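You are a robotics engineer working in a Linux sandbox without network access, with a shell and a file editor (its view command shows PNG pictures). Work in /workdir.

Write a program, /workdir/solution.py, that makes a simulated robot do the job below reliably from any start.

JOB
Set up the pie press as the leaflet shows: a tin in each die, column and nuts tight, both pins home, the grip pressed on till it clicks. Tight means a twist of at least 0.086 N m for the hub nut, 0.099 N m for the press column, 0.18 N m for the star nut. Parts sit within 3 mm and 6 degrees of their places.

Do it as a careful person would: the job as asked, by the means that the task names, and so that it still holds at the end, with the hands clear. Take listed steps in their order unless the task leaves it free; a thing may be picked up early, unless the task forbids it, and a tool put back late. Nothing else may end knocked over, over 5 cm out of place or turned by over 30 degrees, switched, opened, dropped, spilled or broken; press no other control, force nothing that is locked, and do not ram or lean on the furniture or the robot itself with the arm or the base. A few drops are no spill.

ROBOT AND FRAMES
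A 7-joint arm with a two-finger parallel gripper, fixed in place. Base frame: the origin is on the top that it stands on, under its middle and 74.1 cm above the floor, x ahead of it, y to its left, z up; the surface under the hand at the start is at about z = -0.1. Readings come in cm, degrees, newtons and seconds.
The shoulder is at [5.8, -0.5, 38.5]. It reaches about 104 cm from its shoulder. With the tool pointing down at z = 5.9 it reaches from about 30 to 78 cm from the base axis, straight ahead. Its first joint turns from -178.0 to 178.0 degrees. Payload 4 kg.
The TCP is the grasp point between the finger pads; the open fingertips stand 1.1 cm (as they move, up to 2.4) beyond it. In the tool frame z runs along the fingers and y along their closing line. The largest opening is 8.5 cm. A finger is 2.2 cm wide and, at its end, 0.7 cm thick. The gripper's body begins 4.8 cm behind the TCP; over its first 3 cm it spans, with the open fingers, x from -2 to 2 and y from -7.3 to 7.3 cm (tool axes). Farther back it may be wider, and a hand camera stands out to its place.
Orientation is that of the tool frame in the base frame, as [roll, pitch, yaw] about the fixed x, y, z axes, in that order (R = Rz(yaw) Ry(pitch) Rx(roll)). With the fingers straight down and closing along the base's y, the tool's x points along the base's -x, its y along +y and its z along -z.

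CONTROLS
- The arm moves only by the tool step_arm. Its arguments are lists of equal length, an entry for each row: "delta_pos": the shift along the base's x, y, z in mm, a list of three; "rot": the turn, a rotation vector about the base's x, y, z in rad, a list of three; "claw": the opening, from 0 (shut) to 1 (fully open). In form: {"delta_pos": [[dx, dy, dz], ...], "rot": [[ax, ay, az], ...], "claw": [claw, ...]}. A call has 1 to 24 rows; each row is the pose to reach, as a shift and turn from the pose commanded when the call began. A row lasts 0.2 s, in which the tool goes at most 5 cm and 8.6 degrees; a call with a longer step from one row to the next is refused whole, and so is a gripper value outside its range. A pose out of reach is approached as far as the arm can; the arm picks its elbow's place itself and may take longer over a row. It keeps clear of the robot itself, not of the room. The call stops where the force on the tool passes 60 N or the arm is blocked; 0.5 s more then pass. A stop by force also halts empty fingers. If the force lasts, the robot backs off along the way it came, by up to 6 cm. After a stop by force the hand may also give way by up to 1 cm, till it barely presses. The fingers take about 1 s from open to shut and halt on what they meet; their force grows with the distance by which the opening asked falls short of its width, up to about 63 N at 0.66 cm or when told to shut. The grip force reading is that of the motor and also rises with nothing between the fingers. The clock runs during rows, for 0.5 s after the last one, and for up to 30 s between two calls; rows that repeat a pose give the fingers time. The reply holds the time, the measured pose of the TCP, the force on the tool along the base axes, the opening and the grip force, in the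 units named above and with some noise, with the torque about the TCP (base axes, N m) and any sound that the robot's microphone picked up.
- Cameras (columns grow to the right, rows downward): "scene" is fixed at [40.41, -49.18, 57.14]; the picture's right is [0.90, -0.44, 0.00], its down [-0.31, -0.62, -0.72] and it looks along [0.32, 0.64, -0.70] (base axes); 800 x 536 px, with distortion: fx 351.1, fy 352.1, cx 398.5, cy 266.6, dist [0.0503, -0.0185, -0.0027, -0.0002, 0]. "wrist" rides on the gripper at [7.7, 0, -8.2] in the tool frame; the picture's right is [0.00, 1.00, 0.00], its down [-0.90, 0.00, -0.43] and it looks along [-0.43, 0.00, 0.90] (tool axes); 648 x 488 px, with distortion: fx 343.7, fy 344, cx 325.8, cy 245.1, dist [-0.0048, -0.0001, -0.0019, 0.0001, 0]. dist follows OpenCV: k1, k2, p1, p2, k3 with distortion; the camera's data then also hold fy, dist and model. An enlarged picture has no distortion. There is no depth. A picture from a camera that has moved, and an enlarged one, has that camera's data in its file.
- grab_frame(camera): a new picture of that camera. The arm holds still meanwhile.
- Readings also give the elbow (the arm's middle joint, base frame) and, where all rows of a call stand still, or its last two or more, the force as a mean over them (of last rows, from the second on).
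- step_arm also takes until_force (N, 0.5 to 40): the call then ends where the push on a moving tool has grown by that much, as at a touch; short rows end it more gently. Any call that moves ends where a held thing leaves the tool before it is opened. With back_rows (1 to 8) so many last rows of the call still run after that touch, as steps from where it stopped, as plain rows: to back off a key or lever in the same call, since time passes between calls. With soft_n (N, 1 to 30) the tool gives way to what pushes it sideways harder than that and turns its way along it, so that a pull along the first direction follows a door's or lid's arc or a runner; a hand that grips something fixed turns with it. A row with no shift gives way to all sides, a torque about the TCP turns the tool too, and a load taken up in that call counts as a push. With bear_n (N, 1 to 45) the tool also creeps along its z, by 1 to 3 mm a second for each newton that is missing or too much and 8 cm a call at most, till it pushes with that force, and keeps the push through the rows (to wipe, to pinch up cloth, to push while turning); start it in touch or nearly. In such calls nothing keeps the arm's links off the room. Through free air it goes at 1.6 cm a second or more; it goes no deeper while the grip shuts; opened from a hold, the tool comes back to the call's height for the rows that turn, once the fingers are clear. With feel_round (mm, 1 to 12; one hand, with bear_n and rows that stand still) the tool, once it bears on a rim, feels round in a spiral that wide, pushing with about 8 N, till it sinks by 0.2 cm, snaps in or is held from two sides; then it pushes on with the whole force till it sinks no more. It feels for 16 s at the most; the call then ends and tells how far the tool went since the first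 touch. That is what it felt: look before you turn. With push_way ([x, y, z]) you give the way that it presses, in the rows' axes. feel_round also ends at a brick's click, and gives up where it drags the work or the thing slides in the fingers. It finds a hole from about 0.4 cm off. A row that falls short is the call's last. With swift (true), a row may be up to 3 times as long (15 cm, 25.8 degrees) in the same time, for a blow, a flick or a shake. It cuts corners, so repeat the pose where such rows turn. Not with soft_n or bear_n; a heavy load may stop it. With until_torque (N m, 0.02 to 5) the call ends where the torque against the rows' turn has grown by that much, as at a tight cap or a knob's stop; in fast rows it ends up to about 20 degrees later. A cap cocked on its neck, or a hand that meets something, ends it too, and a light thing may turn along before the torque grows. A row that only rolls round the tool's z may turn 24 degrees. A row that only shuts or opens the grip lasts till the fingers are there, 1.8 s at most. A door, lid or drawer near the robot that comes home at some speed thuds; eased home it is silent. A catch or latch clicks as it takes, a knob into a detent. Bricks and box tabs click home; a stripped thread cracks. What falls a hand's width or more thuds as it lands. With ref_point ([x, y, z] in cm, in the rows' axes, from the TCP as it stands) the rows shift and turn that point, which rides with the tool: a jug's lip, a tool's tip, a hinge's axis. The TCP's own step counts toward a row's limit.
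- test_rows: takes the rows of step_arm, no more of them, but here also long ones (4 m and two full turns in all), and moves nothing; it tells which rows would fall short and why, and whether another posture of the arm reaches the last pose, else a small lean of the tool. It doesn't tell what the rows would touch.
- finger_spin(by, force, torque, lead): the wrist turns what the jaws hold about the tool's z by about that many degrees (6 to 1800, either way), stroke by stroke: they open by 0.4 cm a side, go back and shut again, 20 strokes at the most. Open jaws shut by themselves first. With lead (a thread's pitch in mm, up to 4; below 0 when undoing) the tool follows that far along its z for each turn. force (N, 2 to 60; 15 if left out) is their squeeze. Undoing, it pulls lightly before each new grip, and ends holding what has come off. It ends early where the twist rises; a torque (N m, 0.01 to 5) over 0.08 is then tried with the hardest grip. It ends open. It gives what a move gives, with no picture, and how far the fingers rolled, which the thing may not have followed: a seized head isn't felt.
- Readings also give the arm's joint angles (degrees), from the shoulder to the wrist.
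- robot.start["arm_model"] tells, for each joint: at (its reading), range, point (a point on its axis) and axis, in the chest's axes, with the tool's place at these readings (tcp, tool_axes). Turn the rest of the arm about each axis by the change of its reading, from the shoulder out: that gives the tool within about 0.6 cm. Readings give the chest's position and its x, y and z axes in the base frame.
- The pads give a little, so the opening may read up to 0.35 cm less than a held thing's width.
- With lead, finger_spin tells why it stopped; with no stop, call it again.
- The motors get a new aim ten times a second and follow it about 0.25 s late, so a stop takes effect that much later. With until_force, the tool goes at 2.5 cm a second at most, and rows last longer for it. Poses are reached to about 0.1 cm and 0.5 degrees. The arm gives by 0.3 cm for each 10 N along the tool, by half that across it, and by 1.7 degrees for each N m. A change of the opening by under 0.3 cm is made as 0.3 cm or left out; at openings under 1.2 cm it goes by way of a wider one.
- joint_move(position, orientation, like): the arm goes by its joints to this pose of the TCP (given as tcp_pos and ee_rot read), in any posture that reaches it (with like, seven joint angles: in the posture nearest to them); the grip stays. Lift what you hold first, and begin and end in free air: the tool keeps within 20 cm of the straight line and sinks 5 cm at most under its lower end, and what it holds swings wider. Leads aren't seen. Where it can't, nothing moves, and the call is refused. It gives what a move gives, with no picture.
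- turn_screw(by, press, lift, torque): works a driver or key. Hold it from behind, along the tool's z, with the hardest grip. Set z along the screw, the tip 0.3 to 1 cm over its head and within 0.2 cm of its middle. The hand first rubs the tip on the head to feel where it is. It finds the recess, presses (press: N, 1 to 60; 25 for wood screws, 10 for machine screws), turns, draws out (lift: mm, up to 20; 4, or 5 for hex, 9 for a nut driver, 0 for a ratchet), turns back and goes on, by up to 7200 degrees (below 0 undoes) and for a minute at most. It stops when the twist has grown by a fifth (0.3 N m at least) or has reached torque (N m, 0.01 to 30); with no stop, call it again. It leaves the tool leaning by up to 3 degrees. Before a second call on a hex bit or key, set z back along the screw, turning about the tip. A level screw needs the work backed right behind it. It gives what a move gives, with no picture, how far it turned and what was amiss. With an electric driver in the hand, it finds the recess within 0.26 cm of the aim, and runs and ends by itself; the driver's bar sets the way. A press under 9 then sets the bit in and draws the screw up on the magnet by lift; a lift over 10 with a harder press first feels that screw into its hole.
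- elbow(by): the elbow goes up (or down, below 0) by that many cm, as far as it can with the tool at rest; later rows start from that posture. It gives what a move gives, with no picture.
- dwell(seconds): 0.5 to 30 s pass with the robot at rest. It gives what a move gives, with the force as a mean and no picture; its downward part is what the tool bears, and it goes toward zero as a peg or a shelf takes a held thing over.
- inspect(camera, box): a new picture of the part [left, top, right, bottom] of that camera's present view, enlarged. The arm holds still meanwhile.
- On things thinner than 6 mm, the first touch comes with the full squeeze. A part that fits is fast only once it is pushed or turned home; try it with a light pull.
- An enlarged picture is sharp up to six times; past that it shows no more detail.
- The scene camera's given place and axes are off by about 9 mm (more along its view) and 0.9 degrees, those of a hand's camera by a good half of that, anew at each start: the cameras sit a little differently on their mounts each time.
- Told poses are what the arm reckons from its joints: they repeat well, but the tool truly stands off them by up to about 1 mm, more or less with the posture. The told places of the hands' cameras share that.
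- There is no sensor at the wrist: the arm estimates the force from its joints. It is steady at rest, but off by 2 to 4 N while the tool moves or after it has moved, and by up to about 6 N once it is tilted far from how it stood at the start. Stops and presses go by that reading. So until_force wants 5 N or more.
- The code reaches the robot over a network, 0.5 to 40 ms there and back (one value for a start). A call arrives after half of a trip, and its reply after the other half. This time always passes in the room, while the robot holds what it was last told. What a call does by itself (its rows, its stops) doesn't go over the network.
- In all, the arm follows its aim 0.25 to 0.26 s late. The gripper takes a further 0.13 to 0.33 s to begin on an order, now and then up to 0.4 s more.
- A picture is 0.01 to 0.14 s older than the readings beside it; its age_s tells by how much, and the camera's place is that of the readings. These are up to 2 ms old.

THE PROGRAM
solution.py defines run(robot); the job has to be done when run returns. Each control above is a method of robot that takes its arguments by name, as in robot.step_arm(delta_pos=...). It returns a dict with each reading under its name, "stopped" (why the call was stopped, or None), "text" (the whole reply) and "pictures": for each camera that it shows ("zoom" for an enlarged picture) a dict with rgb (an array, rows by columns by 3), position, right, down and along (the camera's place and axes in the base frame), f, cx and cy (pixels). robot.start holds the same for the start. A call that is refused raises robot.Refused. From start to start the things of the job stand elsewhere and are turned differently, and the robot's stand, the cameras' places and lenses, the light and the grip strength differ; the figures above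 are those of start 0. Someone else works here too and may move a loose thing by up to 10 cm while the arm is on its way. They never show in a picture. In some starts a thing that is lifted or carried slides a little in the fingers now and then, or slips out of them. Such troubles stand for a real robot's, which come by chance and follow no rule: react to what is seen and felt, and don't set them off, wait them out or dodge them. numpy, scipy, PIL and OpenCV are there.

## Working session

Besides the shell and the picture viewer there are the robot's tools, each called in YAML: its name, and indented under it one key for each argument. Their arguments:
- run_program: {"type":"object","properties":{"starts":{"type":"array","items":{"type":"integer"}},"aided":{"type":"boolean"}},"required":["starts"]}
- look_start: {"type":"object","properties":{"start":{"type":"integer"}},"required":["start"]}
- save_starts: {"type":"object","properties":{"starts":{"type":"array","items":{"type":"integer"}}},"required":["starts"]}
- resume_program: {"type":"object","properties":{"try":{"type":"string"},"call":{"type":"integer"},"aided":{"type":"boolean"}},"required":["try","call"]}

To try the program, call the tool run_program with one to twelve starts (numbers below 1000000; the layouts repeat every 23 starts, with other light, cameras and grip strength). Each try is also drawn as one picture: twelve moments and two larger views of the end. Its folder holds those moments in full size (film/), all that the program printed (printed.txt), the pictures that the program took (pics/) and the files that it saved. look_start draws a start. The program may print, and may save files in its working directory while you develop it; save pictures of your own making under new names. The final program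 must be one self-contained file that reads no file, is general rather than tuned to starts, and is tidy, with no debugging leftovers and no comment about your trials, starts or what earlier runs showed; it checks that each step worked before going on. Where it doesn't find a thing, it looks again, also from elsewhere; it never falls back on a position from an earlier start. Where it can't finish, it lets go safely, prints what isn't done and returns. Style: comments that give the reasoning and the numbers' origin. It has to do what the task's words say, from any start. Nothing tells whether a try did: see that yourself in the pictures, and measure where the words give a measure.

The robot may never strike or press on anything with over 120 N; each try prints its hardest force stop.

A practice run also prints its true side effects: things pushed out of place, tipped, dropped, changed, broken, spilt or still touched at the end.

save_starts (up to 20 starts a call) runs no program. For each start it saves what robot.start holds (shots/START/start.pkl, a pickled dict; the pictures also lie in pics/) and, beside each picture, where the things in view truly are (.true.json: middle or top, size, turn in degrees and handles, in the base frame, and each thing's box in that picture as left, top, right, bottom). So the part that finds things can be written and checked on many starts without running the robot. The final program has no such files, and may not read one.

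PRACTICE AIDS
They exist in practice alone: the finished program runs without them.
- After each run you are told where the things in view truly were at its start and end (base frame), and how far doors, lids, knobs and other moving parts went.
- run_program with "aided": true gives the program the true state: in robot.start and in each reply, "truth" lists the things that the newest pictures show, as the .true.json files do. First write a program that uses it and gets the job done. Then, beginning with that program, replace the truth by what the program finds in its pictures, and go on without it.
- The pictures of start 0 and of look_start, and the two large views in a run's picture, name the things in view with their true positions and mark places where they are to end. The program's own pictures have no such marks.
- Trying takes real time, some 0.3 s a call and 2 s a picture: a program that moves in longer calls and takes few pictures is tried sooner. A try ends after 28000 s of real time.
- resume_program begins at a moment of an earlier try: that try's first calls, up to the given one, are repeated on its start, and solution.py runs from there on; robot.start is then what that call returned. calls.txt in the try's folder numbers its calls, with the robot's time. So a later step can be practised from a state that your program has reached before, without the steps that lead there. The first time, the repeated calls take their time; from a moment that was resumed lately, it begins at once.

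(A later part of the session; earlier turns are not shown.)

run_program:
  starts: [136,137,138,139,140,141,142,143,144,145,146,147]
  aided: true

```text
start 136: the program ran to its end; ended at 3927 s after 1678 calls; force stops 0; side effects: none; picture: runs/031_start136/film.png
truly, at the start (base frame, cm): thrust washer middle [74.5, -15.7, 2.0], turned 138.0 degrees; turntable middle [84.9, -27.2, 3.6], turned 138.0 degrees; index pin middle [63.0, 17.0, 3.4], turned 138.0 degrees; pie die middle [101.9, -18.3, 2.4], turned 138.0 degrees; pie tin middle [44.5, 34.6, 2.2], turned 138.0 degrees; pie die middle [95.2, -12.2, 2.4], turned 138.0 degrees; pie tin middle [51.2, 28.5, 2.2], turned 138.0 degrees; pie die middle [88.6, -6.2, 2.4], turned 138.0 degrees; pie tin middle [57.8, 22.5, 2.2], turned 138.0 degrees; pie die middle [79.5, -8.7, 2.4], turned 138.0 degrees; pie tin middle [38.8, 28.3, 2.2], turned 138.0 degrees; column sleeve middle [39.5, 6.0, 4.1], turned 138.0 degrees; press punch middle [33.1, 22.0, 5.9], turned 138.0 degrees; press head middle [36.3, 13.7, 4.3], turned 138.0 degrees; press lever middle [52.4, 8.4, 2.6], turned 138.0 degrees; pivot pin middle [46.6, 22.5, 2.7], turned 28.0 degrees
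truly, at the end (base frame, cm): turntable middle [64.7, -1.3, 4.9], turned 140.0 degrees; index pin middle [64.0, 5.7, 4.0], turned -86.0 degrees; pie die middle [60.6, 2.2, 4.6], turned 138.0 degrees; pie tin middle [68.2, 2.8, 5.5], turned 114.0 degrees; pie die middle [68.1, 2.9, 4.6], turned 17.0 degrees; pie tin middle [68.9, -5.6, 6.4], turned 46.0 degrees; pie die middle [68.8, -4.8, 4.6], turned 102.0 degrees; pie tin middle [61.3, -5.6, 5.5], turned 92.0 degrees; pie die middle [61.2, -5.5, 4.6], turned 56.0 degrees; pie tin middle [60.6, 2.1, 5.6], turned 108.0 degrees; column sleeve middle [56.7, -10.0, 6.7], turned 137.0 degrees; press punch middle [61.4, -5.8, 9.5], turned 99.0 degrees; press head middle [59.0, -8.0, 13.0], turned 132.0 degrees; press lever middle [67.6, -3.1, 6.6], turned -83.0 degrees; pivot pin middle [46.1, 13.4, 1.8], turned -100.0 degrees; hub nut middle [64.6, -1.3, 7.6], turned 73.0 degrees
Setback at the column: the column is not in the fingers.
Setback at the sleeve: the sleeve is not in the fingers.
Setback at the washer: the washer is not in the fingers.
Setback at the turntable: the turntable is not in the fingers.
Setback at the hub nut: the hub nut is not in the fingers.
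Setback at the hub nut: the hub nut is not in the fingers.
Setback at the index pin: the index pin is not in the fingers.
Setback at the die 3: the die 3 is not in the fingers.
Setback at the tin 3: the tin 3 is not in the fingers.
Setback at the tin 4: the tin 4 is not in the fingers.
Setback at the punch: the punch is not in the fingers.
Setback at the head: the head is not in the fingers.
Setback at the head: the head is not in the fingers.
Setback at the lever: the lever is not in the fingers.
Setback at the lever: the hand did not arrive (stopped in row 14: the arm was blocked (upper arm on something outside); the commanded pose is now the measured one).
Setback at the star nut: the star nut is not in the fingers.
Setback at the pivot pin: the pivot pin is not in the fingers.
Setback at the pivot pin: the grip is not in the fingers.
Setback at the pivot pin: the pivot pin is not in the fingers.
Setback at the pivot pin: the pivot pin does not go in.
Setback at the pivot pin: the hand did not arrive ().
Setback at the pivot pin: the lever is out of its place.
Setback at the lever: the lever is not in the fingers.

start 137: the program ran to its end; ended at 2108 s after 919 calls; force stops 0; side effects: none; picture: runs/031_start137/film.png
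truly, at the start (base frame, cm): thrust washer middle [70.2, -20.2, 1.7], turned 134.0 degrees; turntable middle [80.0, -32.3, 3.3], turned 134.0 degrees; index pin middle [60.6, 13.1, 3.0], turned 134.0 degrees; pie die middle [97.4, -24.4, 2.1], turned 134.0 degrees; pie tin middle [43.1, 31.6, 1.8], turned 134.0 degrees; pie die middle [91.1, -18.0, 2.1], turned 134.0 degrees; pie tin middle [49.4, 25.2, 1.8], turned 134.0 degrees; pie die middle [84.8, -11.5, 2.1], turned 134.0 degrees; pie tin middle [55.7, 18.8, 1.8], turned 134.0 degrees; pie die middle [75.6, -13.6, 2.1], turned 134.0 degrees; pie tin middle [37.0, 25.7, 1.8], turned 134.0 degrees; column sleeve middle [36.5, 3.4, 3.8], turned 134.0 degrees; press punch middle [31.0, 19.7, 5.6], turned 134.0 degrees; press head middle [33.7, 11.2, 3.9], turned 134.0 degrees; press lever middle [49.5, 5.0, 2.2], turned 134.0 degrees; pivot pin middle [44.5, 19.5, 2.3], turned 25.0 degrees
truly, at the end (base frame, cm): turntable middle [61.1, -5.3, 4.6], turned 135.0 degrees; index pin middle [61.2, 1.7, 3.6], turned 135.0 degrees; pie die middle [57.4, -1.5, 4.3], turned 135.0 degrees; pie tin middle [65.0, -1.5, 5.3], turned 108.0 degrees; pie die middle [65.0, -1.5, 4.3], turned 117.0 degrees; pie tin middle [65.0, -9.1, 5.2], turned 83.0 degrees; pie die middle [64.9, -9.2, 4.3], turned 97.0 degrees; pie tin middle [57.3, -9.1, 5.2], turned 94.0 degrees; pie die middle [57.3, -9.1, 4.2], turned 85.0 degrees; pie tin middle [57.4, -1.4, 5.2], turned 168.0 degrees; column sleeve middle [52.7, -13.6, 6.4], turned 115.0 degrees; press punch middle [57.3, -9.1, 9.1], turned 87.0 degrees; press head middle [54.9, -11.5, 12.7], turned 135.0 degrees; press lever middle [57.5, -8.9, 14.6], turned 134.0 degrees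; pivot pin middle [54.7, -11.0, 14.8], turned -136.0 degrees; hub nut middle [61.2, -5.3, 7.3], turned 155.0 degrees
Setback at the die 3: the die 3 is not in the fingers.
Setback at the tin 4: the tin 4 is not in the fingers.
Setback at the punch: the punch is not in the fingers.
Setback at the head: the head is not in the fingers.
Setback at the lever: the lever is not in the fingers.
Setback at the star nut: the star nut is not in the fingers.
Setback at the pivot pin: the pivot pin is not in the fingers.
Setback at the grip: the grip is not in the fingers.
The pie press is set up.

start 138: the program ran to its end; ended at 1967 s after 919 calls; force stops 0; side effects: none; picture: runs/031_start138/film.png
truly, at the start (base frame, cm): thrust washer middle [70.9, -26.1, 2.3], turned 130.0 degrees; turntable middle [79.7, -38.9, 3.9], turned 130.0 degrees; index pin middle [63.8, 7.9, 3.7], turned 130.0 degrees; pie die middle [97.7, -32.2, 2.7], turned 130.0 degrees; pie tin middle [47.7, 27.7, 2.5], turned 130.0 degrees; pie die middle [91.9, -25.4, 2.7], turned 130.0 degrees; pie tin middle [53.5, 20.8, 2.5], turned 130.0 degrees; pie die middle [86.1, -18.5, 2.7], turned 130.0 degrees; pie tin middle [59.4, 13.9, 2.5], turned 130.0 degrees; pie die middle [76.7, -19.8, 2.7], turned 130.0 degrees; pie tin middle [41.2, 22.2, 2.5], turned 130.0 degrees; column sleeve middle [39.0, 0.0, 4.5], turned 130.0 degrees; press punch middle [34.8, 16.7, 6.2], turned 130.0 degrees; press head middle [36.9, 8.0, 4.6], turned 130.0 degrees; press lever middle [52.2, 0.6, 2.9], turned 130.0 degrees; pivot pin middle [48.3, 15.4, 3.0], turned 20.0 degrees
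truly, at the end (base frame, cm): turntable middle [63.0, -10.5, 5.2], turned 130.0 degrees; index pin middle [63.6, -3.5, 4.2], turned 116.0 degrees; pie die middle [59.6, -6.4, 4.9], turned 128.0 degrees; pie tin middle [67.1, -7.0, 5.8], turned 95.0 degrees; pie die middle [67.2, -7.1, 4.9], turned 71.0 degrees; pie tin middle [66.5, -14.6, 5.8], turned 72.0 degrees; pie die middle [66.5, -14.7, 4.9], turned -128.0 degrees; pie tin middle [59.0, -14.1, 5.9], turned 81.0 degrees; pie die middle [58.9, -14.0, 4.9], turned 55.0 degrees; pie tin middle [59.7, -6.3, 5.9], turned 68.0 degrees; column sleeve middle [54.0, -18.1, 7.1], turned 111.0 degrees; press punch middle [59.0, -14.2, 9.8], turned 110.0 degrees; press head middle [56.4, -16.3, 13.3], turned 128.0 degrees; press lever middle [58.5, 13.3, 5.5], turned -136.0 degrees; pivot pin middle [48.2, 15.4, 3.0], turned 41.0 degrees; hub nut middle [63.0, -10.5, 8.0], turned 151.0 degrees
Setback at the die 1: the die 1 is not in the fingers.
Setback at the die 2: the die 2 is not in the fingers.
Setback at the die 2: the die 2 is not in the fingers.
Setback at the tin 2: the tin 2 is not in the fingers.
Setback at the tin 3: the tin 3 is not in the fingers.
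Setback at the punch: the punch is not in the fingers.
Setback at the head: the head is not in the fingers.
Setback at the lever: the lever is not in the fingers.
Setback at the lever: the lever is not in the fingers.
Setback at the lever: the hand did not arrive (out of reach).
Setback at the lever: the hand did not arrive (stopped in row 20: the arm was blocked (forearm on something outside); the commanded pose is now the measured one).
Setback at the lever: the hand did not arrive (stopped in row 20: the arm was blocked (forearm on something outside); the commanded pose is now the measured one).
Setback at the lever: the hand did not arrive (stopped in row 20: the arm was blocked (forearm on something outside); the commanded pose is now the measured one).
Stopped: the hand did not arrive (stopped in row 20: the arm was blocked (forearm on something outside); the commanded pose is now the measured one). Not fitted: lever, star nut, pivot pin, grip.

start 139: the program ran to its end; ended at 1537 s after 703 calls; force stops 0; side effects: none; picture: runs/031_start139/film.png
truly, at the start (base frame, cm): thrust washer middle [73.1, -12.1, 1.6], turned 142.0 degrees; turntable middle [84.4, -22.8, 3.2], turned 142.0 degrees; index pin middle [59.2, 19.7, 3.0], turned 142.0 degrees; pie die middle [100.6, -12.6, 2.0], turned 142.0 degrees; pie tin middle [39.5, 35.9, 1.8], turned 142.0 degrees; pie die middle [93.5, -7.1, 2.0], turned 142.0 degrees; pie tin middle [46.6, 30.3, 1.8], turned 142.0 degrees; pie die middle [86.4, -1.5, 2.0], turned 142.0 degrees; pie tin middle [53.6, 24.8, 1.8], turned 142.0 degrees; pie die middle [77.5, -4.7, 2.0], turned 142.0 degrees; pie tin middle [34.2, 29.2, 1.8], turned 142.0 degrees; column sleeve middle [36.6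, 7.0, 3.7], turned 142.0 degrees; press punch middle [29.0, 22.5, 5.5], turned 142.0 degrees; press head middle [32.8, 14.4, 3.9], turned 142.0 degrees; press lever middle [49.3, 10.3, 2.2], turned 142.0 degrees; pivot pin middle [42.5, 24.0, 2.3], turned 32.0 degrees
truly, at the end (base frame, cm): turntable middle [62.2, 1.6, 4.5], turned 142.0 degrees; index pin middle [61.4, 8.5, 3.5], turned 142.0 degrees; pie die middle [58.0, 4.9, 4.2], turned 142.0 degrees; pie tin middle [65.5, 5.9, 5.2], turned 114.0 degrees; pie die middle [65.6, 5.8, 4.2], turned 81.0 degrees; pie tin middle [66.5, -1.8, 5.1], turned 83.0 degrees; pie die middle [66.5, -1.8, 4.2], turned 104.0 degrees; pie tin middle [58.8, -2.7, 5.1], turned 100.0 degrees; pie die middle [58.9, -2.7, 4.2], turned 79.0 degrees; pie tin middle [57.9, 5.0, 5.1], turned 83.0 degrees; column sleeve middle [54.9, -7.8, 6.3], turned 120.0 degrees; press punch middle [58.8, -2.7, 9.0], turned 109.0 degrees; press head middle [40.2, 6.9, 2.6], turned -169.0 degrees; press lever middle [49.3, 10.3, 2.2], turned 143.0 degrees; pivot pin middle [42.4, 23.9, 2.2], turned 53.0 degrees; hub nut middle [62.2, 1.6, 7.2], turned 162.0 degrees
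Setback at the punch: the punch is not in the fingers.
Setback at the head: the head is not in the fingers.
Setback at the head: the hand did not arrive (stopped in row 5: the arm was blocked (upper arm on something outside); the commanded pose is now the measured one).
Setback at the head: the hand did not arrive (stopped in row 5: the arm was blocked (upper arm on something outside); the commanded pose is now the measured one).
Setback at the head: the hand did not arrive (stopped in row 5: the arm was blocked (upper arm on something outside); the commanded pose is now the measured one).
Setback at the head: the hand did not arrive (stopped in row 5: the arm was blocked (upper arm on something outside); the commanded pose is now the measured one).
Setback at the head: the hand did not arrive (stopped in row 6: the arm was blocked (upper arm on something outside); the commanded pose is now the measured one).
Stopped: the hand did not arrive (stopped in row 5: the arm was blocked (upper arm on something outside); the commanded pose is now the measured one). Not fitted: head, lever, star nut, pivot pin, grip.

start 140: the program ran to its end; ended at 2272 s after 998 calls; force stops 0; side effects: none; picture: runs/031_start140/film.png
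truly, at the start (base frame, cm): thrust washer middle [74.5, -13.3, 2.0], turned 140.0 degrees; turntable middle [85.4, -24.3, 3.6], turned 140.0 degrees; index pin middle [61.6, 18.9, 3.3], turned 140.0 degrees; pie die middle [102.0, -14.7, 2.4], turned 140.0 degrees; pie tin middle [42.3, 35.6, 2.1], turned 140.0 degrees; pie die middle [95.0, -8.9, 2.4], turned 140.0 degrees; pie tin middle [49.2, 29.8, 2.1], turned 140.0 degrees; pie die middle [88.1, -3.2, 2.4], turned 140.0 degrees; pie tin middle [56.1, 24.1, 2.1], turned 140.0 degrees; pie die middle [79.2, -6.1, 2.4], turned 140.0 degrees; pie tin middle [36.9, 29.1, 2.1], turned 140.0 degrees; column sleeve middle [38.6, 6.9, 4.1], turned 140.0 degrees; press punch middle [31.4, 22.5, 5.8], turned 140.0 degrees; press head middle [35.1, 14.4, 4.2], turned 140.0 degrees; press lever middle [51.4, 9.8, 2.5], turned 140.0 degrees; pivot pin middle [45.0, 23.6, 2.6], turned 30.0 degrees
truly, at the end (base frame, cm): turntable middle [64.0, 0.6, 4.8], turned 139.0 degrees; index pin middle [63.4, 7.6, 3.8], turned 125.0 degrees; pie die middle [59.9, 4.2, 4.5], turned 134.0 degrees; pie tin middle [67.5, 4.8, 5.5], turned 112.0 degrees; pie die middle [67.5, 4.8, 4.6], turned 79.0 degrees; pie tin middle [68.1, -2.9, 5.5], turned 89.0 degrees; pie die middle [68.1, -2.9, 4.6], turned 99.0 degrees; pie tin middle [60.5, -3.6, 5.5], turned 101.0 degrees; pie die middle [60.5, -3.5, 4.5], turned 58.0 degrees; pie tin middle [59.7, 4.2, 5.5], turned 56.0 degrees; column sleeve middle [56.4, -8.4, 6.7], turned 120.0 degrees; press punch middle [60.6, -3.6, 9.4], turned -4.0 degrees; press head middle [58.4, -6.1, 13.0], turned 139.0 degrees; press lever middle [60.8, -3.3, 14.9], turned -41.0 degrees; pivot pin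 middle [58.2, -5.7, 15.0], turned -132.0 degrees; hub nut middle [64.0, 0.7, 7.6], turned 162.0 degrees
Setback at the die 4: the die 4 is not in the fingers.
Setback at the punch: the punch is not in the fingers.
Setback at the head: the head is not in the fingers.
Setback at the lever: the lever is not in the fingers.
Setback at the lever: the tin 4 is out of its place.
Setback at the star nut: the star nut is not in the fingers.
Setback at the pivot pin: the pivot pin is not in the fingers.
Setback at the grip: the grip is not in the fingers.
The pie press is set up.

start 141: the program ran to its end; ended at 1254 s after 535 calls; force stops 0; side effects: none; picture: runs/031_start141/film.png
truly, at the start (base frame, cm): thrust washer middle [69.5, -23.3, 1.5], turned 131.0 degrees; turntable middle [78.6, -35.9, 3.1], turned 131.0 degrees; index pin middle [61.9, 10.6, 2.8], turned 131.0 degrees; pie die middle [96.4, -29.0, 1.9], turned 131.0 degrees; pie tin middle [45.6, 30.1, 1.6], turned 131.0 degrees; pie die middle [90.5, -22.2, 1.9], turned 131.0 degrees; pie tin middle [51.5, 23.3, 1.6], turned 131.0 degrees; pie die middle [84.6, -15.5, 1.9], turned 131.0 degrees; pie tin middle [57.4, 16.6, 1.6], turned 131.0 degrees; pie die middle [75.3, -16.9, 1.9], turned 131.0 degrees; pie tin middle [39.2, 24.5, 1.6], turned 131.0 degrees; column sleeve middle [37.3, 2.4, 3.6], turned 131.0 degrees; press punch middle [32.7, 19.0, 5.3], turned 131.0 degrees; press head middle [35.0, 10.3, 3.7], turned 131.0 degrees; press lever middle [50.4, 3.2, 2.0], turned 131.0 degrees; pivot pin middle [46.3, 17.9, 2.1], turned 21.0 degrees
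truly, at the end (base frame, cm): turntable middle [61.4, -7.9, 4.4], turned 132.0 degrees; index pin middle [61.9, 10.6, 2.8], turned 131.0 degrees; pie die middle [96.4, -29.0, 1.9], turned 131.0 degrees; pie tin middle [45.6, 30.1, 1.6], turned 131.0 degrees; pie die middle [90.5, -22.2, 1.9], turned 131.0 degrees; pie tin middle [51.5, 23.3, 1.6], turned 131.0 degrees; pie die middle [84.6, -15.5, 1.9], turned 131.0 degrees; pie tin middle [57.4, 16.6, 1.6], turned 131.0 degrees; pie die middle [73.8, -13.5, 1.9], turned 171.0 degrees; pie tin middle [39.2, 24.5, 1.6], turned 131.0 degrees; column sleeve middle [52.5, -15.6, 6.2], turned 118.0 degrees; press punch middle [32.7, 19.0, 5.3], turned 131.0 degrees; press head middle [35.0, 10.3, 3.7], turned 131.0 degrees; press lever middle [50.4, 3.2, 2.0], turned 131.0 degrees; pivot pin middle [46.2, 17.8, 2.1], turned 42.0 degrees; hub nut middle [58.3, -46.5, 0.5], turned 146.0 degrees
Setback at the column: the column is not in the fingers.
Setback at the sleeve: the sleeve is not in the fingers.
Setback at the washer: the washer is not in the fingers.
Setback at the turntable: the turntable is not in the fingers.
Setback at the hub nut: the hub nut is not in the fingers.
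Setback at the hub nut: the hub nut is not in the fingers.
Setback at the hub nut: the hub nut is not in the fingers.
Setback at the hub nut: the fingers can't get at the hub nut.
Setback at the hub nut: the fingers can't get at the hub nut.
Setback at the hub nut: the fingers can't get at the hub nut.
Stopped: the fingers can't get at the hub nut. Not fitted: hub nut, index pin, die 1, die 2, die 3, die 4, tin 1, tin 2, tin 3, tin 4, punch, head, lever, star nut, pivot pin, grip.

start 142: the program ran to its end; ended at 2461 s after 1190 calls; force stops 0; side effects: none; picture: runs/031_start142/film.png
truly, at the start (base frame, cm): thrust washer middle [74.6, -15.8, 2.3], turned 137.0 degrees; turntable middle [84.8, -27.5, 3.9], turned 137.0 degrees; index pin middle [63.6, 17.1, 3.6], turned 137.0 degrees; pie die middle [101.9, -18.8, 2.7], turned 137.0 degrees; pie tin middle [45.4, 34.9, 2.4], turned 137.0 degrees; pie die middle [95.3, -12.7, 2.7], turned 137.0 degrees; pie tin middle [51.9, 28.7, 2.4], turned 137.0 degrees; pie die middle [88.8, -6.5, 2.7], turned 137.0 degrees; pie tin middle [58.5, 22.6, 2.4], turned 137.0 degrees; pie die middle [79.6, -8.9, 2.7], turned 137.0 degrees; pie tin middle [39.5, 28.7, 2.4], turned 137.0 degrees; column sleeve middle [39.9, 6.4, 4.4], turned 137.0 degrees; press punch middle [33.7, 22.5, 6.2], turned 137.0 degrees; press head middle [36.8, 14.1, 4.5], turned 137.0 degrees; press lever middle [52.9, 8.6, 2.8], turned 137.0 degrees; pivot pin middle [47.3, 22.8, 2.9], turned 27.0 degrees
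truly, at the end (base frame, cm): turntable middle [64.9, -1.3, 5.2], turned 137.0 degrees; index pin middle [64.7, 5.7, 4.2], turned 120.0 degrees; pie die middle [61.0, 2.4, 4.9], turned 123.0 degrees; pie tin middle [68.6, 2.7, 5.9], turned 109.0 degrees; pie die middle [68.6, 2.7, 4.9], turned 70.0 degrees; pie tin middle [68.9, -5.0, 5.8], turned 84.0 degrees; pie die middle [68.9, -5.0, 4.9], turned -65.0 degrees; pie tin middle [61.4, -5.3, 5.8], turned 97.0 degrees; pie die middle [61.3, -5.3, 4.8], turned 45.0 degrees; pie tin middle [61.1, 2.9, 6.7], turned -38.0 degrees; column sleeve middle [56.9, -9.9, 7.0], turned -88.0 degrees; press punch middle [61.2, -5.2, 9.7], turned -7.0 degrees; press head middle [59.0, -7.7, 13.3], turned 137.0 degrees; press lever middle [57.9, -3.3, 5.1], turned 127.0 degrees; pivot pin middle [48.2, 23.4, 2.1], turned -54.0 degrees; hub nut middle [64.9, -1.3, 7.9], turned 90.0 degrees
Setback at the column: the column is not in the fingers.
Setback at the sleeve: the sleeve is not in the fingers.
Setback at the washer: the washer is not in the fingers.
Setback at the turntable: the turntable is not in the fingers.
Setback at the hub nut: the hub nut is not in the fingers.
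Setback at the index pin: the index pin is not in the fingers.
Setback at the die 2: the die 2 is not in the fingers.
Setback at the die 4: the die 4 is not in the fingers.
Setback at the tin 3: the tin 3 is not in the fingers.
Setback at the tin 4: the tin 4 is not in the fingers.
Setback at the punch: the punch is not in the fingers.
Setback at the head: the head is not in the fingers.
Setback at the lever: the lever is not in the fingers.
Setback at the lever: the tin 4 is out of its place.
Setback at the tin 4: the lever is in the way and can't be taken.
Setback at the tin 4: the lever is in the way and can't be taken.
Setback at the tin 4: the lever is in the way and can't be taken.
Setback at the tin 4: the lever is in the way and can't be taken.
Setback at the tin 4: the lever is in the way and can't be taken.
Stopped: the lever is in the way and can't be taken. Not fitted: tin 4, lever, star nut, pivot pin, grip.

start 143: the program ran to its end; ended at 3921 s after 1412 calls; force stops 0; side effects: none; picture: runs/031_start143/film.png
truly, at the start (base frame, cm): thrust washer middle [74.2, -10.5, 1.7], turned 140.0 degrees; turntable middle [85.1, -21.6, 3.3], turned 140.0 degrees; index pin middle [61.3, 21.7, 3.1], turned 140.0 degrees; pie die middle [101.6, -11.9, 2.1], turned 140.0 degrees; pie tin middle [42.1, 38.4, 1.9], turned 140.0 degrees; pie die middle [94.7, -6.2, 2.1], turned 140.0 degrees; pie tin middle [49.0, 32.7, 1.9], turned 140.0 degrees; pie die middle [87.8, -0.4, 2.1], turned 140.0 degrees; pie tin middle [55.9, 26.9, 1.9], turned 140.0 degrees; pie die middle [78.8, -3.3, 2.1], turned 140.0 degrees; pie tin middle [36.6, 31.9, 1.9], turned 140.0 degrees; column sleeve middle [38.3, 9.7, 3.8], turned 140.0 degrees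; press punch middle [31.2, 25.4, 5.6], turned 140.0 degrees; press head middle [34.8, 17.2, 4.0], turned 140.0 degrees; press lever middle [51.1, 12.6, 2.3], turned 140.0 degrees; pivot pin middle [44.7, 26.5, 2.4], turned 30.0 degrees
truly, at the end (base frame, cm): turntable middle [63.7, 3.5, 4.6], turned 140.0 degrees; index pin middle [63.1, 10.4, 3.5], turned -116.0 degrees; pie die middle [59.6, 6.9, 4.3], turned 139.0 degrees; pie tin middle [42.1, 38.4, 1.9], turned 140.0 degrees; pie die middle [67.2, 7.6, 4.3], turned 19.0 degrees; pie tin middle [49.0, 32.7, 1.9], turned 140.0 degrees; pie die middle [67.9, 0.0, 4.3], turned 100.0 degrees; pie tin middle [54.8, 23.8, 1.9], turned -69.0 degrees; pie die middle [60.3, -0.6, 4.3], turned -40.0 degrees; pie tin middle [36.6, 31.9, 1.9], turned 140.0 degrees; column sleeve middle [56.1, -5.6, 6.5], turned -150.0 degrees; press punch middle [31.2, 25.4, 5.6], turned 140.0 degrees; press head middle [34.8, 17.2, 4.0], turned 140.0 degrees; press lever middle [51.1, 12.6, 2.3], turned 140.0 degrees; pivot pin middle [44.6, 26.4, 2.3], turned 51.0 degrees; hub nut middle [63.7, 3.5, 7.3], turned 75.0 degrees
Setback at the column: the column is not in the fingers.
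Setback at the sleeve: the sleeve is not in the fingers.
Setback at the washer: the washer is not in the fingers.
Setback at the turntable: the turntable is not in the fingers.
Setback at the hub nut: the hub nut is not in the fingers.
Setback at the index pin: the index pin is not in the fingers.
Setback at the die 1: the die 1 is not in the fingers.
Setback at the die 3: the die 3 is not in the fingers.
Setback at the tin 1: the tin 1 is not in the fingers.
Setback at the tin 1: the tin 1 can't be taken as it lies.
Setback at the tin 1: the tin 1 can't be taken as it lies.
Setback at the tin 1: the tin 1 can't be taken as it lies.
Setback at the tin 1: the tin 1 can't be taken as it lies.

start 144: the program ran to its end; ended at 2449 s after 1089 calls; force stops 0; side effects: none; picture: runs/031_start144/film.png
truly, at the start (base frame, cm): thrust washer middle [74.0, -13.5, 1.6], turned 141.0 degrees; turntable middle [85.1, -24.4, 3.2], turned 141.0 degrees; index pin middle [60.8, 18.6, 2.9], turned 141.0 degrees; pie die middle [101.5, -14.6, 2.0], turned 141.0 degrees; pie tin middle [41.4, 35.1, 1.7], turned 141.0 degrees; pie die middle [94.6, -8.9, 2.0], turned 141.0 degrees; pie tin middle [48.4, 29.4, 1.7], turned 141.0 degrees; pie die middle [87.6, -3.2, 2.0], turned 141.0 degrees; pie tin middle [55.4, 23.7, 1.7], turned 141.0 degrees; pie die middle [78.6, -6.3, 2.0], turned 141.0 degrees; pie tin middle [36.0, 28.5, 1.7], turned 141.0 degrees; column sleeve middle [37.9, 6.3, 3.7], turned 141.0 degrees; press punch middle [30.7, 21.9, 5.4], turned 141.0 degrees; press head middle [34.4, 13.8, 3.8], turned 141.0 degrees; press lever middle [50.7, 9.4, 2.1], turned 141.0 degrees; pivot pin middle [44.2, 23.2, 2.2], turned 31.0 degrees
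truly, at the end (base frame, cm): turntable middle [63.5, 0.3, 4.4], turned 139.0 degrees; index pin middle [63.1, 7.4, 3.4], turned 138.0 degrees; pie die middle [59.5, 3.9, 4.1], turned 137.0 degrees; pie tin middle [67.1, 4.3, 5.1], turned 109.0 degrees; pie die middle [67.1, 4.4, 4.2], turned 79.0 degrees; pie tin middle [67.6, -3.3, 5.1], turned 87.0 degrees; pie die middle [67.6, -3.2, 4.1], turned 98.0 degrees; pie tin middle [59.9, -3.7, 5.0], turned 95.0 degrees; pie die middle [60.0, -3.7, 4.1], turned 70.0 degrees; pie tin middle [59.5, 3.9, 5.1], turned -143.0 degrees; column sleeve middle [55.6, -8.4, 6.3], turned 119.0 degrees; press punch middle [59.9, -3.7, 8.9], turned -6.0 degrees; press head middle [57.6, -6.1, 12.6], turned 138.0 degrees; press lever middle [60.2, -3.5, 14.5], turned -45.0 degrees; pivot pin middle [57.4, -5.6, 14.6], turned 46.0 degrees; hub nut middle [63.5, 0.4, 7.2], turned 158.0 degrees
Setback at the die 4: the die 4 is not in the fingers.
Setback at the tin 1: the tin 1 is not in the fingers.
Setback at the tin 4: the tin 4 is not in the fingers.
Setback at the punch: the punch is not in the fingers.
Setback at the head: the head is not in the fingers.
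Setback at the lever: the lever is not in the fingers.
Setback at the lever: the lever does not show in its place.
Setback at the star nut: the star nut is not in the fingers.
Setback at the star nut: the star nut sits askew.
Setback at the pivot pin: the pivot pin is not in the fingers.
Setback at the grip: the grip is not in the fingers.
The pie press is set up.

start 145: the program ran to its end; ended at 2392 s after 1016 calls; force stops 0; side effects: none; picture: runs/031_start145/film.png
truly, at the start (base frame, cm): thrust washer middle [69.4, -24.5, 2.3], turned 131.0 degrees; turntable middle [78.5, -37.1, 3.9], turned 131.0 degrees; index pin middle [61.6, 9.3, 3.6], turned 131.0 degrees; pie die middle [96.3, -30.1, 2.7], turned 131.0 degrees; pie tin middle [45.1, 28.7, 2.4], turned 131.0 degrees; pie die middle [90.4, -23.3, 2.7], turned 131.0 degrees; pie tin middle [51.0, 22.0, 2.4], turned 131.0 degrees; pie die middle [84.4, -16.6, 2.7], turned 131.0 degrees; pie tin middle [57.0, 15.2, 2.4], turned 131.0 degrees; pie die middle [75.1, -18.1, 2.7], turned 131.0 degrees; pie tin middle [38.7, 23.1, 2.4], turned 131.0 degrees; column sleeve middle [37.0, 0.9, 4.4], turned 131.0 degrees; press punch middle [32.3, 17.5, 6.1], turned 131.0 degrees; press head middle [34.7, 8.9, 4.5], turned 131.0 degrees; press lever middle [50.1, 1.8, 2.8], turned 131.0 degrees; pivot pin middle [45.9, 16.5, 2.9], turned 22.0 degrees
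truly, at the end (base frame, cm): turntable middle [61.1, -9.1, 5.1], turned 131.0 degrees; index pin middle [61.6, -2.1, 4.1], turned 163.0 degrees; pie die middle [57.6, -5.0, 4.8], turned 134.0 degrees; pie tin middle [65.2, -5.5, 5.8], turned 104.0 degrees; pie die middle [65.2, -5.6, 4.9], turned 72.0 degrees; pie tin middle [64.7, -13.2, 5.8], turned 80.0 degrees; pie die middle [64.7, -13.2, 4.8], turned 95.0 degrees; pie tin middle [57.1, -12.8, 5.7], turned 91.0 degrees; pie die middle [57.1, -12.7, 4.8], turned 74.0 degrees; pie tin middle [57.5, -5.1, 5.8], turned 72.0 degrees; column sleeve middle [52.3, -17.0, 7.0], turned 104.0 degrees; press punch middle [57.1, -12.7, 9.6], turned 131.0 degrees; press head middle [54.6, -14.9, 13.3], turned 131.0 degrees; press lever middle [57.4, -12.5, 15.2], turned -50.0 degrees; pivot pin middle [54.4, -14.4, 15.3], turned 41.0 degrees; hub nut middle [61.1, -9.1, 7.9], turned 152.0 degrees
Setback at the sleeve: the sleeve is not in the fingers.
Setback at the die 2: the die 2 is not in the fingers.
Setback at the punch: the punch is not in the fingers.
Setback at the head: the head is not in the fingers.
Setback at the lever: the lever is not in the fingers.
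Setback at the lever: the lever is not in the fingers.
Setback at the lever: the lever's hole is not in line with the head's.
Setback at the star nut: the star nut is not in the fingers.
Setback at the pivot pin: the pivot pin is not in the fingers.
Setback at the grip: the grip is not in the fingers.
The pie press is set up.

start 146: the program ran to its end; ended at 3550 s after 1638 calls; force stops 0; side effects: none; picture: runs/031_start146/film.png
truly, at the start (base frame, cm): thrust washer middle [71.5, -17.6, 2.3], turned 136.0 degrees; turntable middle [81.7, -29.4, 3.9], turned 136.0 degrees; index pin middle [60.8, 15.4, 3.6], turned 136.0 degrees; pie die middle [98.8, -20.9, 2.7], turned 136.0 degrees; pie tin middle [42.7, 33.4, 2.4], turned 136.0 degrees; pie die middle [92.3, -14.6, 2.7], turned 136.0 degrees; pie tin middle [49.2, 27.1, 2.4], turned 136.0 degrees; pie die middle [85.8, -8.4, 2.7], turned 136.0 degrees; pie tin middle [55.7, 20.9, 2.4], turned 136.0 degrees; pie die middle [76.6, -10.8, 2.7], turned 136.0 degrees; pie tin middle [36.8, 27.2, 2.4], turned 136.0 degrees; column sleeve middle [37.0, 4.9, 4.4], turned 136.0 degrees; press punch middle [31.0, 21.1, 6.2], turned 136.0 degrees; press head middle [34.0, 12.7, 4.5], turned 136.0 degrees; press lever middle [50.0, 7.0, 2.8], turned 136.0 degrees; pivot pin middle [44.5, 21.2, 2.9], turned 26.0 degrees
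truly, at the end (base frame, cm): turntable middle [61.9, -3.0, 5.2], turned 136.0 degrees; index pin middle [61.7, 4.0, 4.2], turned -58.0 degrees; pie die middle [58.1, 0.7, 4.9], turned 133.0 degrees; pie tin middle [65.6, 1.0, 5.9], turned 89.0 degrees; pie die middle [65.6, 0.9, 4.9], turned 66.0 degrees; pie tin middle [65.9, -6.8, 5.8], turned 119.0 degrees; pie die middle [65.9, -6.8, 4.9], turned 96.0 degrees; pie tin middle [58.1, -6.9, 5.8], turned 170.0 degrees; pie die middle [58.2, -6.9, 4.8], turned 34.0 degrees; pie tin middle [58.0, 0.7, 5.8], turned 7.0 degrees; column sleeve middle [53.8, -11.6, 7.0], turned 126.0 degrees; press punch middle [58.2, -6.9, 9.7], turned 1.0 degrees; press head middle [55.9, -9.3, 13.3], turned 136.0 degrees; press lever middle [58.4, -6.7, 15.2], turned -43.0 degrees; pivot pin middle [55.8, -8.9, 15.3], turned 46.0 degrees; hub nut middle [61.9, -3.0, 7.9], turned -149.0 degrees
Setback at the column: the column is not in the fingers.
Setback at the sleeve: the sleeve is not in the fingers.
Setback at the washer: the washer is not in the fingers.
Setback at the turntable: the turntable is not in the fingers.
Setback at the hub nut: the hub nut is not in the fingers.
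Setback at the index pin: the index pin is not in the fingers.
Setback at the index pin: the index pin is not in the fingers.
Setback at the index pin: the fingers met something on the way to the index pin.
Setback at the index pin: the fingers met something on the way to the index pin.
Setback at the index pin: the hand did not arrive (out of reach).
Setback at the index pin: the hand did not arrive (out of reach).
Setback at the die 1: the die 1 is not in the fingers.
Setback at the die 4: the die 4 is not in the fingers.
Setback at the tin 1: the tin 1 is not in the fingers.
Setback at the tin 3: the tin 3 is not in the fingers.
Setback at the tin 4: the tin 4 is not in the fingers.
Setback at the punch: the punch is not in the fingers.
Setback at the head: the head is not in the fingers.
Setback at the lever: the lever is not in the fingers.
Setback at the lever: the tin 2 is out of its place.
Setback at the lever: the hand did not arrive (out of reach).
Setback at the star nut: the star nut is not in the fingers.
Setback at the pivot pin: the pivot pin is not in the fingers.
Setback at the grip: the grip is not in the fingers.
The pie press is set up.

start 147: the program ran to its end; ended at 4973 s after 2174 calls; force stops 0; side effects: none; picture: runs/031_start147/film.png
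truly, at the start (base frame, cm): thrust washer middle [71.6, -15.8, 2.3], turned 138.0 degrees; turntable middle [82.1, -27.3, 3.9], turned 138.0 degrees; index pin middle [60.0, 16.9, 3.7], turned 138.0 degrees; pie die middle [99.0, -18.3, 2.7], turned 138.0 degrees; pie tin middle [41.3, 34.3, 2.5], turned 138.0 degrees; pie die middle [92.3, -12.2, 2.7], turned 138.0 degrees; pie tin middle [48.0, 28.3, 2.5], turned 138.0 degrees; pie die middle [85.6, -6.2, 2.7], turned 138.0 degrees; pie tin middle [54.7, 22.2, 2.5], turned 138.0 degrees; pie die middle [76.6, -8.8, 2.7], turned 138.0 degrees; pie tin middle [35.7, 28.0, 2.5], turned 138.0 degrees; column sleeve middle [36.5, 5.7, 4.5], turned 138.0 degrees; press punch middle [30.0, 21.6, 6.2], turned 138.0 degrees; press head middle [33.3, 13.3, 4.6], turned 138.0 degrees; press lever middle [49.4, 8.1, 2.9], turned 138.0 degrees; pivot pin middle [43.5, 22.2, 3.0], turned 28.0 degrees
truly, at the end (base frame, cm): turntable middle [61.6, -1.5, 5.2], turned 137.0 degrees; index pin middle [61.3, 5.5, 4.2], turned 62.0 degrees; pie die middle [57.7, 2.2, 4.9], turned 134.0 degrees; pie tin middle [65.3, 2.6, 5.9], turned 111.0 degrees; pie die middle [65.3, 2.4, 5.0], turned 77.0 degrees; pie tin middle [65.5, -5.1, 5.9], turned 87.0 degrees; pie die middle [65.6, -5.1, 4.9], turned -130.0 degrees; pie tin middle [58.0, -5.5, 5.8], turned 98.0 degrees; pie die middle [58.0, -5.4, 4.9], turned 88.0 degrees; pie tin middle [57.8, 2.2, 5.9], turned 79.0 degrees; column sleeve middle [53.8, -10.2, 7.1], turned 158.0 degrees; press punch middle [58.1, -5.6, 9.7], turned 54.0 degrees; press head middle [55.8, -8.0, 13.3], turned 138.0 degrees; press lever middle [58.2, -5.3, 15.3], turned 138.0 degrees; pivot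 pin middle [8.1, -22.9, 0.7], turned -112.0 degrees; hub nut middle [61.7, -1.5, 8.0], turned 99.0 degrees
Setback at the column: the column is not in the fingers.
Setback at the column: the fingers met something on the way to the column.
Setback at the sleeve: the sleeve is not in the fingers.
Setback at the washer: the washer is not in the fingers.
Setback at the turntable: the turntable is not in the fingers.
Setback at the hub nut: the hub nut is not in the fingers.
Setback at the index pin: the index pin is not in the fingers.
Setback at the die 2: the die 2 is not in the fingers.
Setback at the die 4: the die 4 is not in the fingers.
Setback at the punch: the punch is not in the fingers.
Setback at the head: the head is not in the fingers.
Setback at the lever: the lever is not in the fingers.
Setback at the lever: the hand did not arrive (stopped in row 12: the arm was blocked (upper arm on something outside); the commanded pose is now the measured one).
Setback at the star nut: the star nut is not in the fingers.
Setback at the pivot pin: the pivot pin is not in the fingers.
Setback at the pivot pin: the pivot pin is not in the fingers.
Setback at the pivot pin: the pivot pin is not in the fingers.
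Setback at the pivot pin: the pivot pin is not in the fingers.
Setback at the pivot pin: the pivot pin is not to be found.
Setback at the pivot pin: the pivot pin is not in the fingers.
```

```bash
cd /workdir && for s in 139 136 147 138; do echo "## $s"; grep -B6 -m1 'something outside' runs/031_start$s/log.txt | sed 's/  */ /g' | cut -c1-330; done; echo; grep -h 'something outside' runs/031_start13[89]/log.txt | grep call | sed 's/  */ /g' | cut -c1-20,130-330
```

```text
## 139
 s105 grip [0.78, 0.85] [ 0.01 0.04 -0. 0. -0. 0.09] WIDE [ 0.01 0.02 -0.1 1.06 1.77 0.05] 
NOTE move over head [20.4 9.43 0.11] ax[0.94 0.32 0.11] -> [ 34.5 -10.5 1.43] ax[-0. 0. 1.]
take head hold 2 lean 9 twist 151 cost 13.9 load 0.54 call 531
 s106 head [0.7, 0.72] [ 0.02 0.02 0. -0. -0. 0.03] T[ 0.04 -0.11 0.04] tilt 84 yaw -170.0
 gripped 6.0 50.8 [0.7, 1.4, -0.2] [ 26 49 12 134 12 -8 130]
 h107 head [0.73, 0.74, 0.74] [-0.02 -0.07 -0.03 0.1 -0. 0.04] T[-0.01 -0.13 -0.02] tilt 84 yaw -170.0
 !call 542 step_arm {'stopped': 'stopped in row 5: the arm was blocked (upper arm on something outside); the commanded pose is now the measured one', 'the upper arm leant on something, up to 57 N': ''} [-45.2, 102.0, -58.2, 116.3, 8.4, 9.7, 115.3] [34.49, -29.92, 30.2]
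## 136
 h197 lever [0.7, 0.72] [-0.11 0.04 -0.02 0.05 -0.15 0.25] T[-0.02 0.01 -0.1 ] tilt 90 yaw -17.0
 !call 973 elbow {'out of reach, approached as far as the arm can': 'row 1'} [54.1, 59.2, 9.9, 99.4, 58.2, 49.5, -102.1] [27.7, 29.0, 59.88]
 !call 975 elbow {'out of reach, approached as far as the arm can': 'row 1'} [64.3, 79.8, 8.3, 78.4, 64.4, 75.5, -155.8] [24.51, 37.11, 45.9]
 h198 lever [0.79] [ 0.02 0.03 -0.01 -0. 0.12 0. ] T[-0.08 -0.04 -0. ] tilt 0 yaw -45.0
 push [ 0.03 -0.12 -0.02] dF [-0.42 -2.7 2.26] 1.4 54.8 call 978
take lever hold 1 lean 60 twist 21 cost 11.4 load 0.61 call 980
 !call 984 step_arm {'stopped': 'stopped in row 14: the arm was blocked (upper arm on something outside); the commanded pose is now the measured one', 'the upper arm leant on something, up to 63 N': ''} [-46.6, 99.6, -64.1, 132.9, 175.0, 47.4, -75.4] [33.9, -30.81, 32.1]
## 147
 s189 lever [0.79] [ 0.08 0.04 0. -0. 0. 0.99] T[ 0.01 -0.07 -0.09] tilt 0 yaw 1.0
 gripped 1.0 39.7 [0.8, -0.7, 2.5] [ 4 60 -41 92 -128 -47 22]
 h190 lever [0.83] [-0.01 0.01 -0.05 -0.05 0.06 -0.01] T[-0. -0.08 -0.04] tilt 0 yaw 1.0
 h191 lever [0.82] [ 0.09 -0.03 -0.01 0.02 -0.28 -0.02] T[-0.01 0. -0.1 ] tilt 0 yaw 135.0
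 push [-0.01 -0.15 -0.01] dF [ 0.64 -3.1 -0.64] 1.0 40.0 call 921
take lever hold 1 lean 60 twist 22 cost 11.3 load 0.59 call 923
 !call 925 step_arm {'stopped': 'stopped in row 12: the arm was blocked (upper arm on something outside); the commanded pose is now the measured one', 'the upper arm leant on something, up to 49 N': ''} [-50.0, 100.2, -63.3, 136.8, -4.9, -48.4, 106.1] [32.0, -32.4, 31.6]
## 138
 s165 grip [0.82] [ 0.04 0.04 0. 0. 0. -0.01] 
 visit tin 4
 s166 tin 4 [0.8, 0.85] [0.2 0.07 0. 0. 0. 1.07] T[ 0. -0.02 -0. ] tilt 0 yaw 68.0
 s167 head [0.76] [-0.01 0. -0. 0.03 -0. 0.04] T[-0.08 -0.02 -0.04] tilt 1 yaw 128.0
 head at [ 0.03 11.81 7. 0.4 0. -1.96] board yaw 130.4
take lever hold 1 lean 75 twist -63 cost 11.8 load 0.72 call 840
 !call 842 step_arm {'stopped': 'stopped in row 20: the arm was blocked (forearm on something outside); the commanded pose is now the measured one', 'the forearm leant on something, up to 22 N': ''} [80.0, 83.6, 72.3, 113.0, -56.8, 21.7, -17.5] [14.2, 41.1, 42.6]

 !call 842 step_arm  the measured one', 'the forearm leant on something, up to 22 N': ''} [80.0, 83.6, 72.3, 113.0, -56.8, 21.7, -17.5] [14.2, 41.1, 42.6]
 !call 863 step_arm  the measured one', 'the forearm leant on something, up to 20 N': ''} [82.0, 84.8, 74.2, 113.3, -58.9, 24.4, -15.5] [12.8, 41.4, 41.7]
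 !call 884 step_arm  the measured one', 'the forearm leant on something, up to 57 N': ''} [82.0, 85.4, 74.6, 113.3, -59.6, 24.9, -16.7] [12.81, 41.49, 41.18]
 !call 905 step_arm  the measured one', 'the forearm leant on something, up to 24 N': ''} [82.0, 84.9, 74.3, 113.2, -58.6, 24.8, -15.7] [12.8, 41.4, 41.6]
 !call 542 step_arm w the measured one', 'the upper arm leant on something, up to 57 N': ''} [-45.2, 102.0, -58.2, 116.3, 8.4, 9.7, 115.3] [34.49, -29.92, 30.2]
 !call 573 step_arm w the measured one', 'the upper arm leant on something, up to 60 N': ''} [-45.1, 102.2, -57.7, 115.3, 1.9, 10.5, 121.5] [34.49, -29.81, 30.11]
 !call 604 step_arm w the measured one', 'the upper arm leant on something, up to 62 N': ''} [-45.0, 102.1, -57.7, 115.6, 3.5, 9.9, 119.9] [34.61, -29.73, 30.2]
 !call 635 step_arm w the measured one', 'the upper arm leant on something, up to 51 N': ''} [-45.0, 102.2, -58.1, 115.8, 6.3, 10.1, 117.1] [34.51, -29.82, 30.2]
 !call 664 step_arm w the measured one', 'the upper arm leant on something, up to 64 N': ''} [-44.4, 101.6, -57.3, 115.7, 0.0, 9.2, 122.9] [34.99, -29.5, 30.51]
 !call 693 step_arm w the measured one', 'the upper arm leant on something, up to 56 N': ''} [-44.9, 102.1, -58.0, 116.4, 6.8, 8.9, 116.9] [34.6, -29.71, 30.19]
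```

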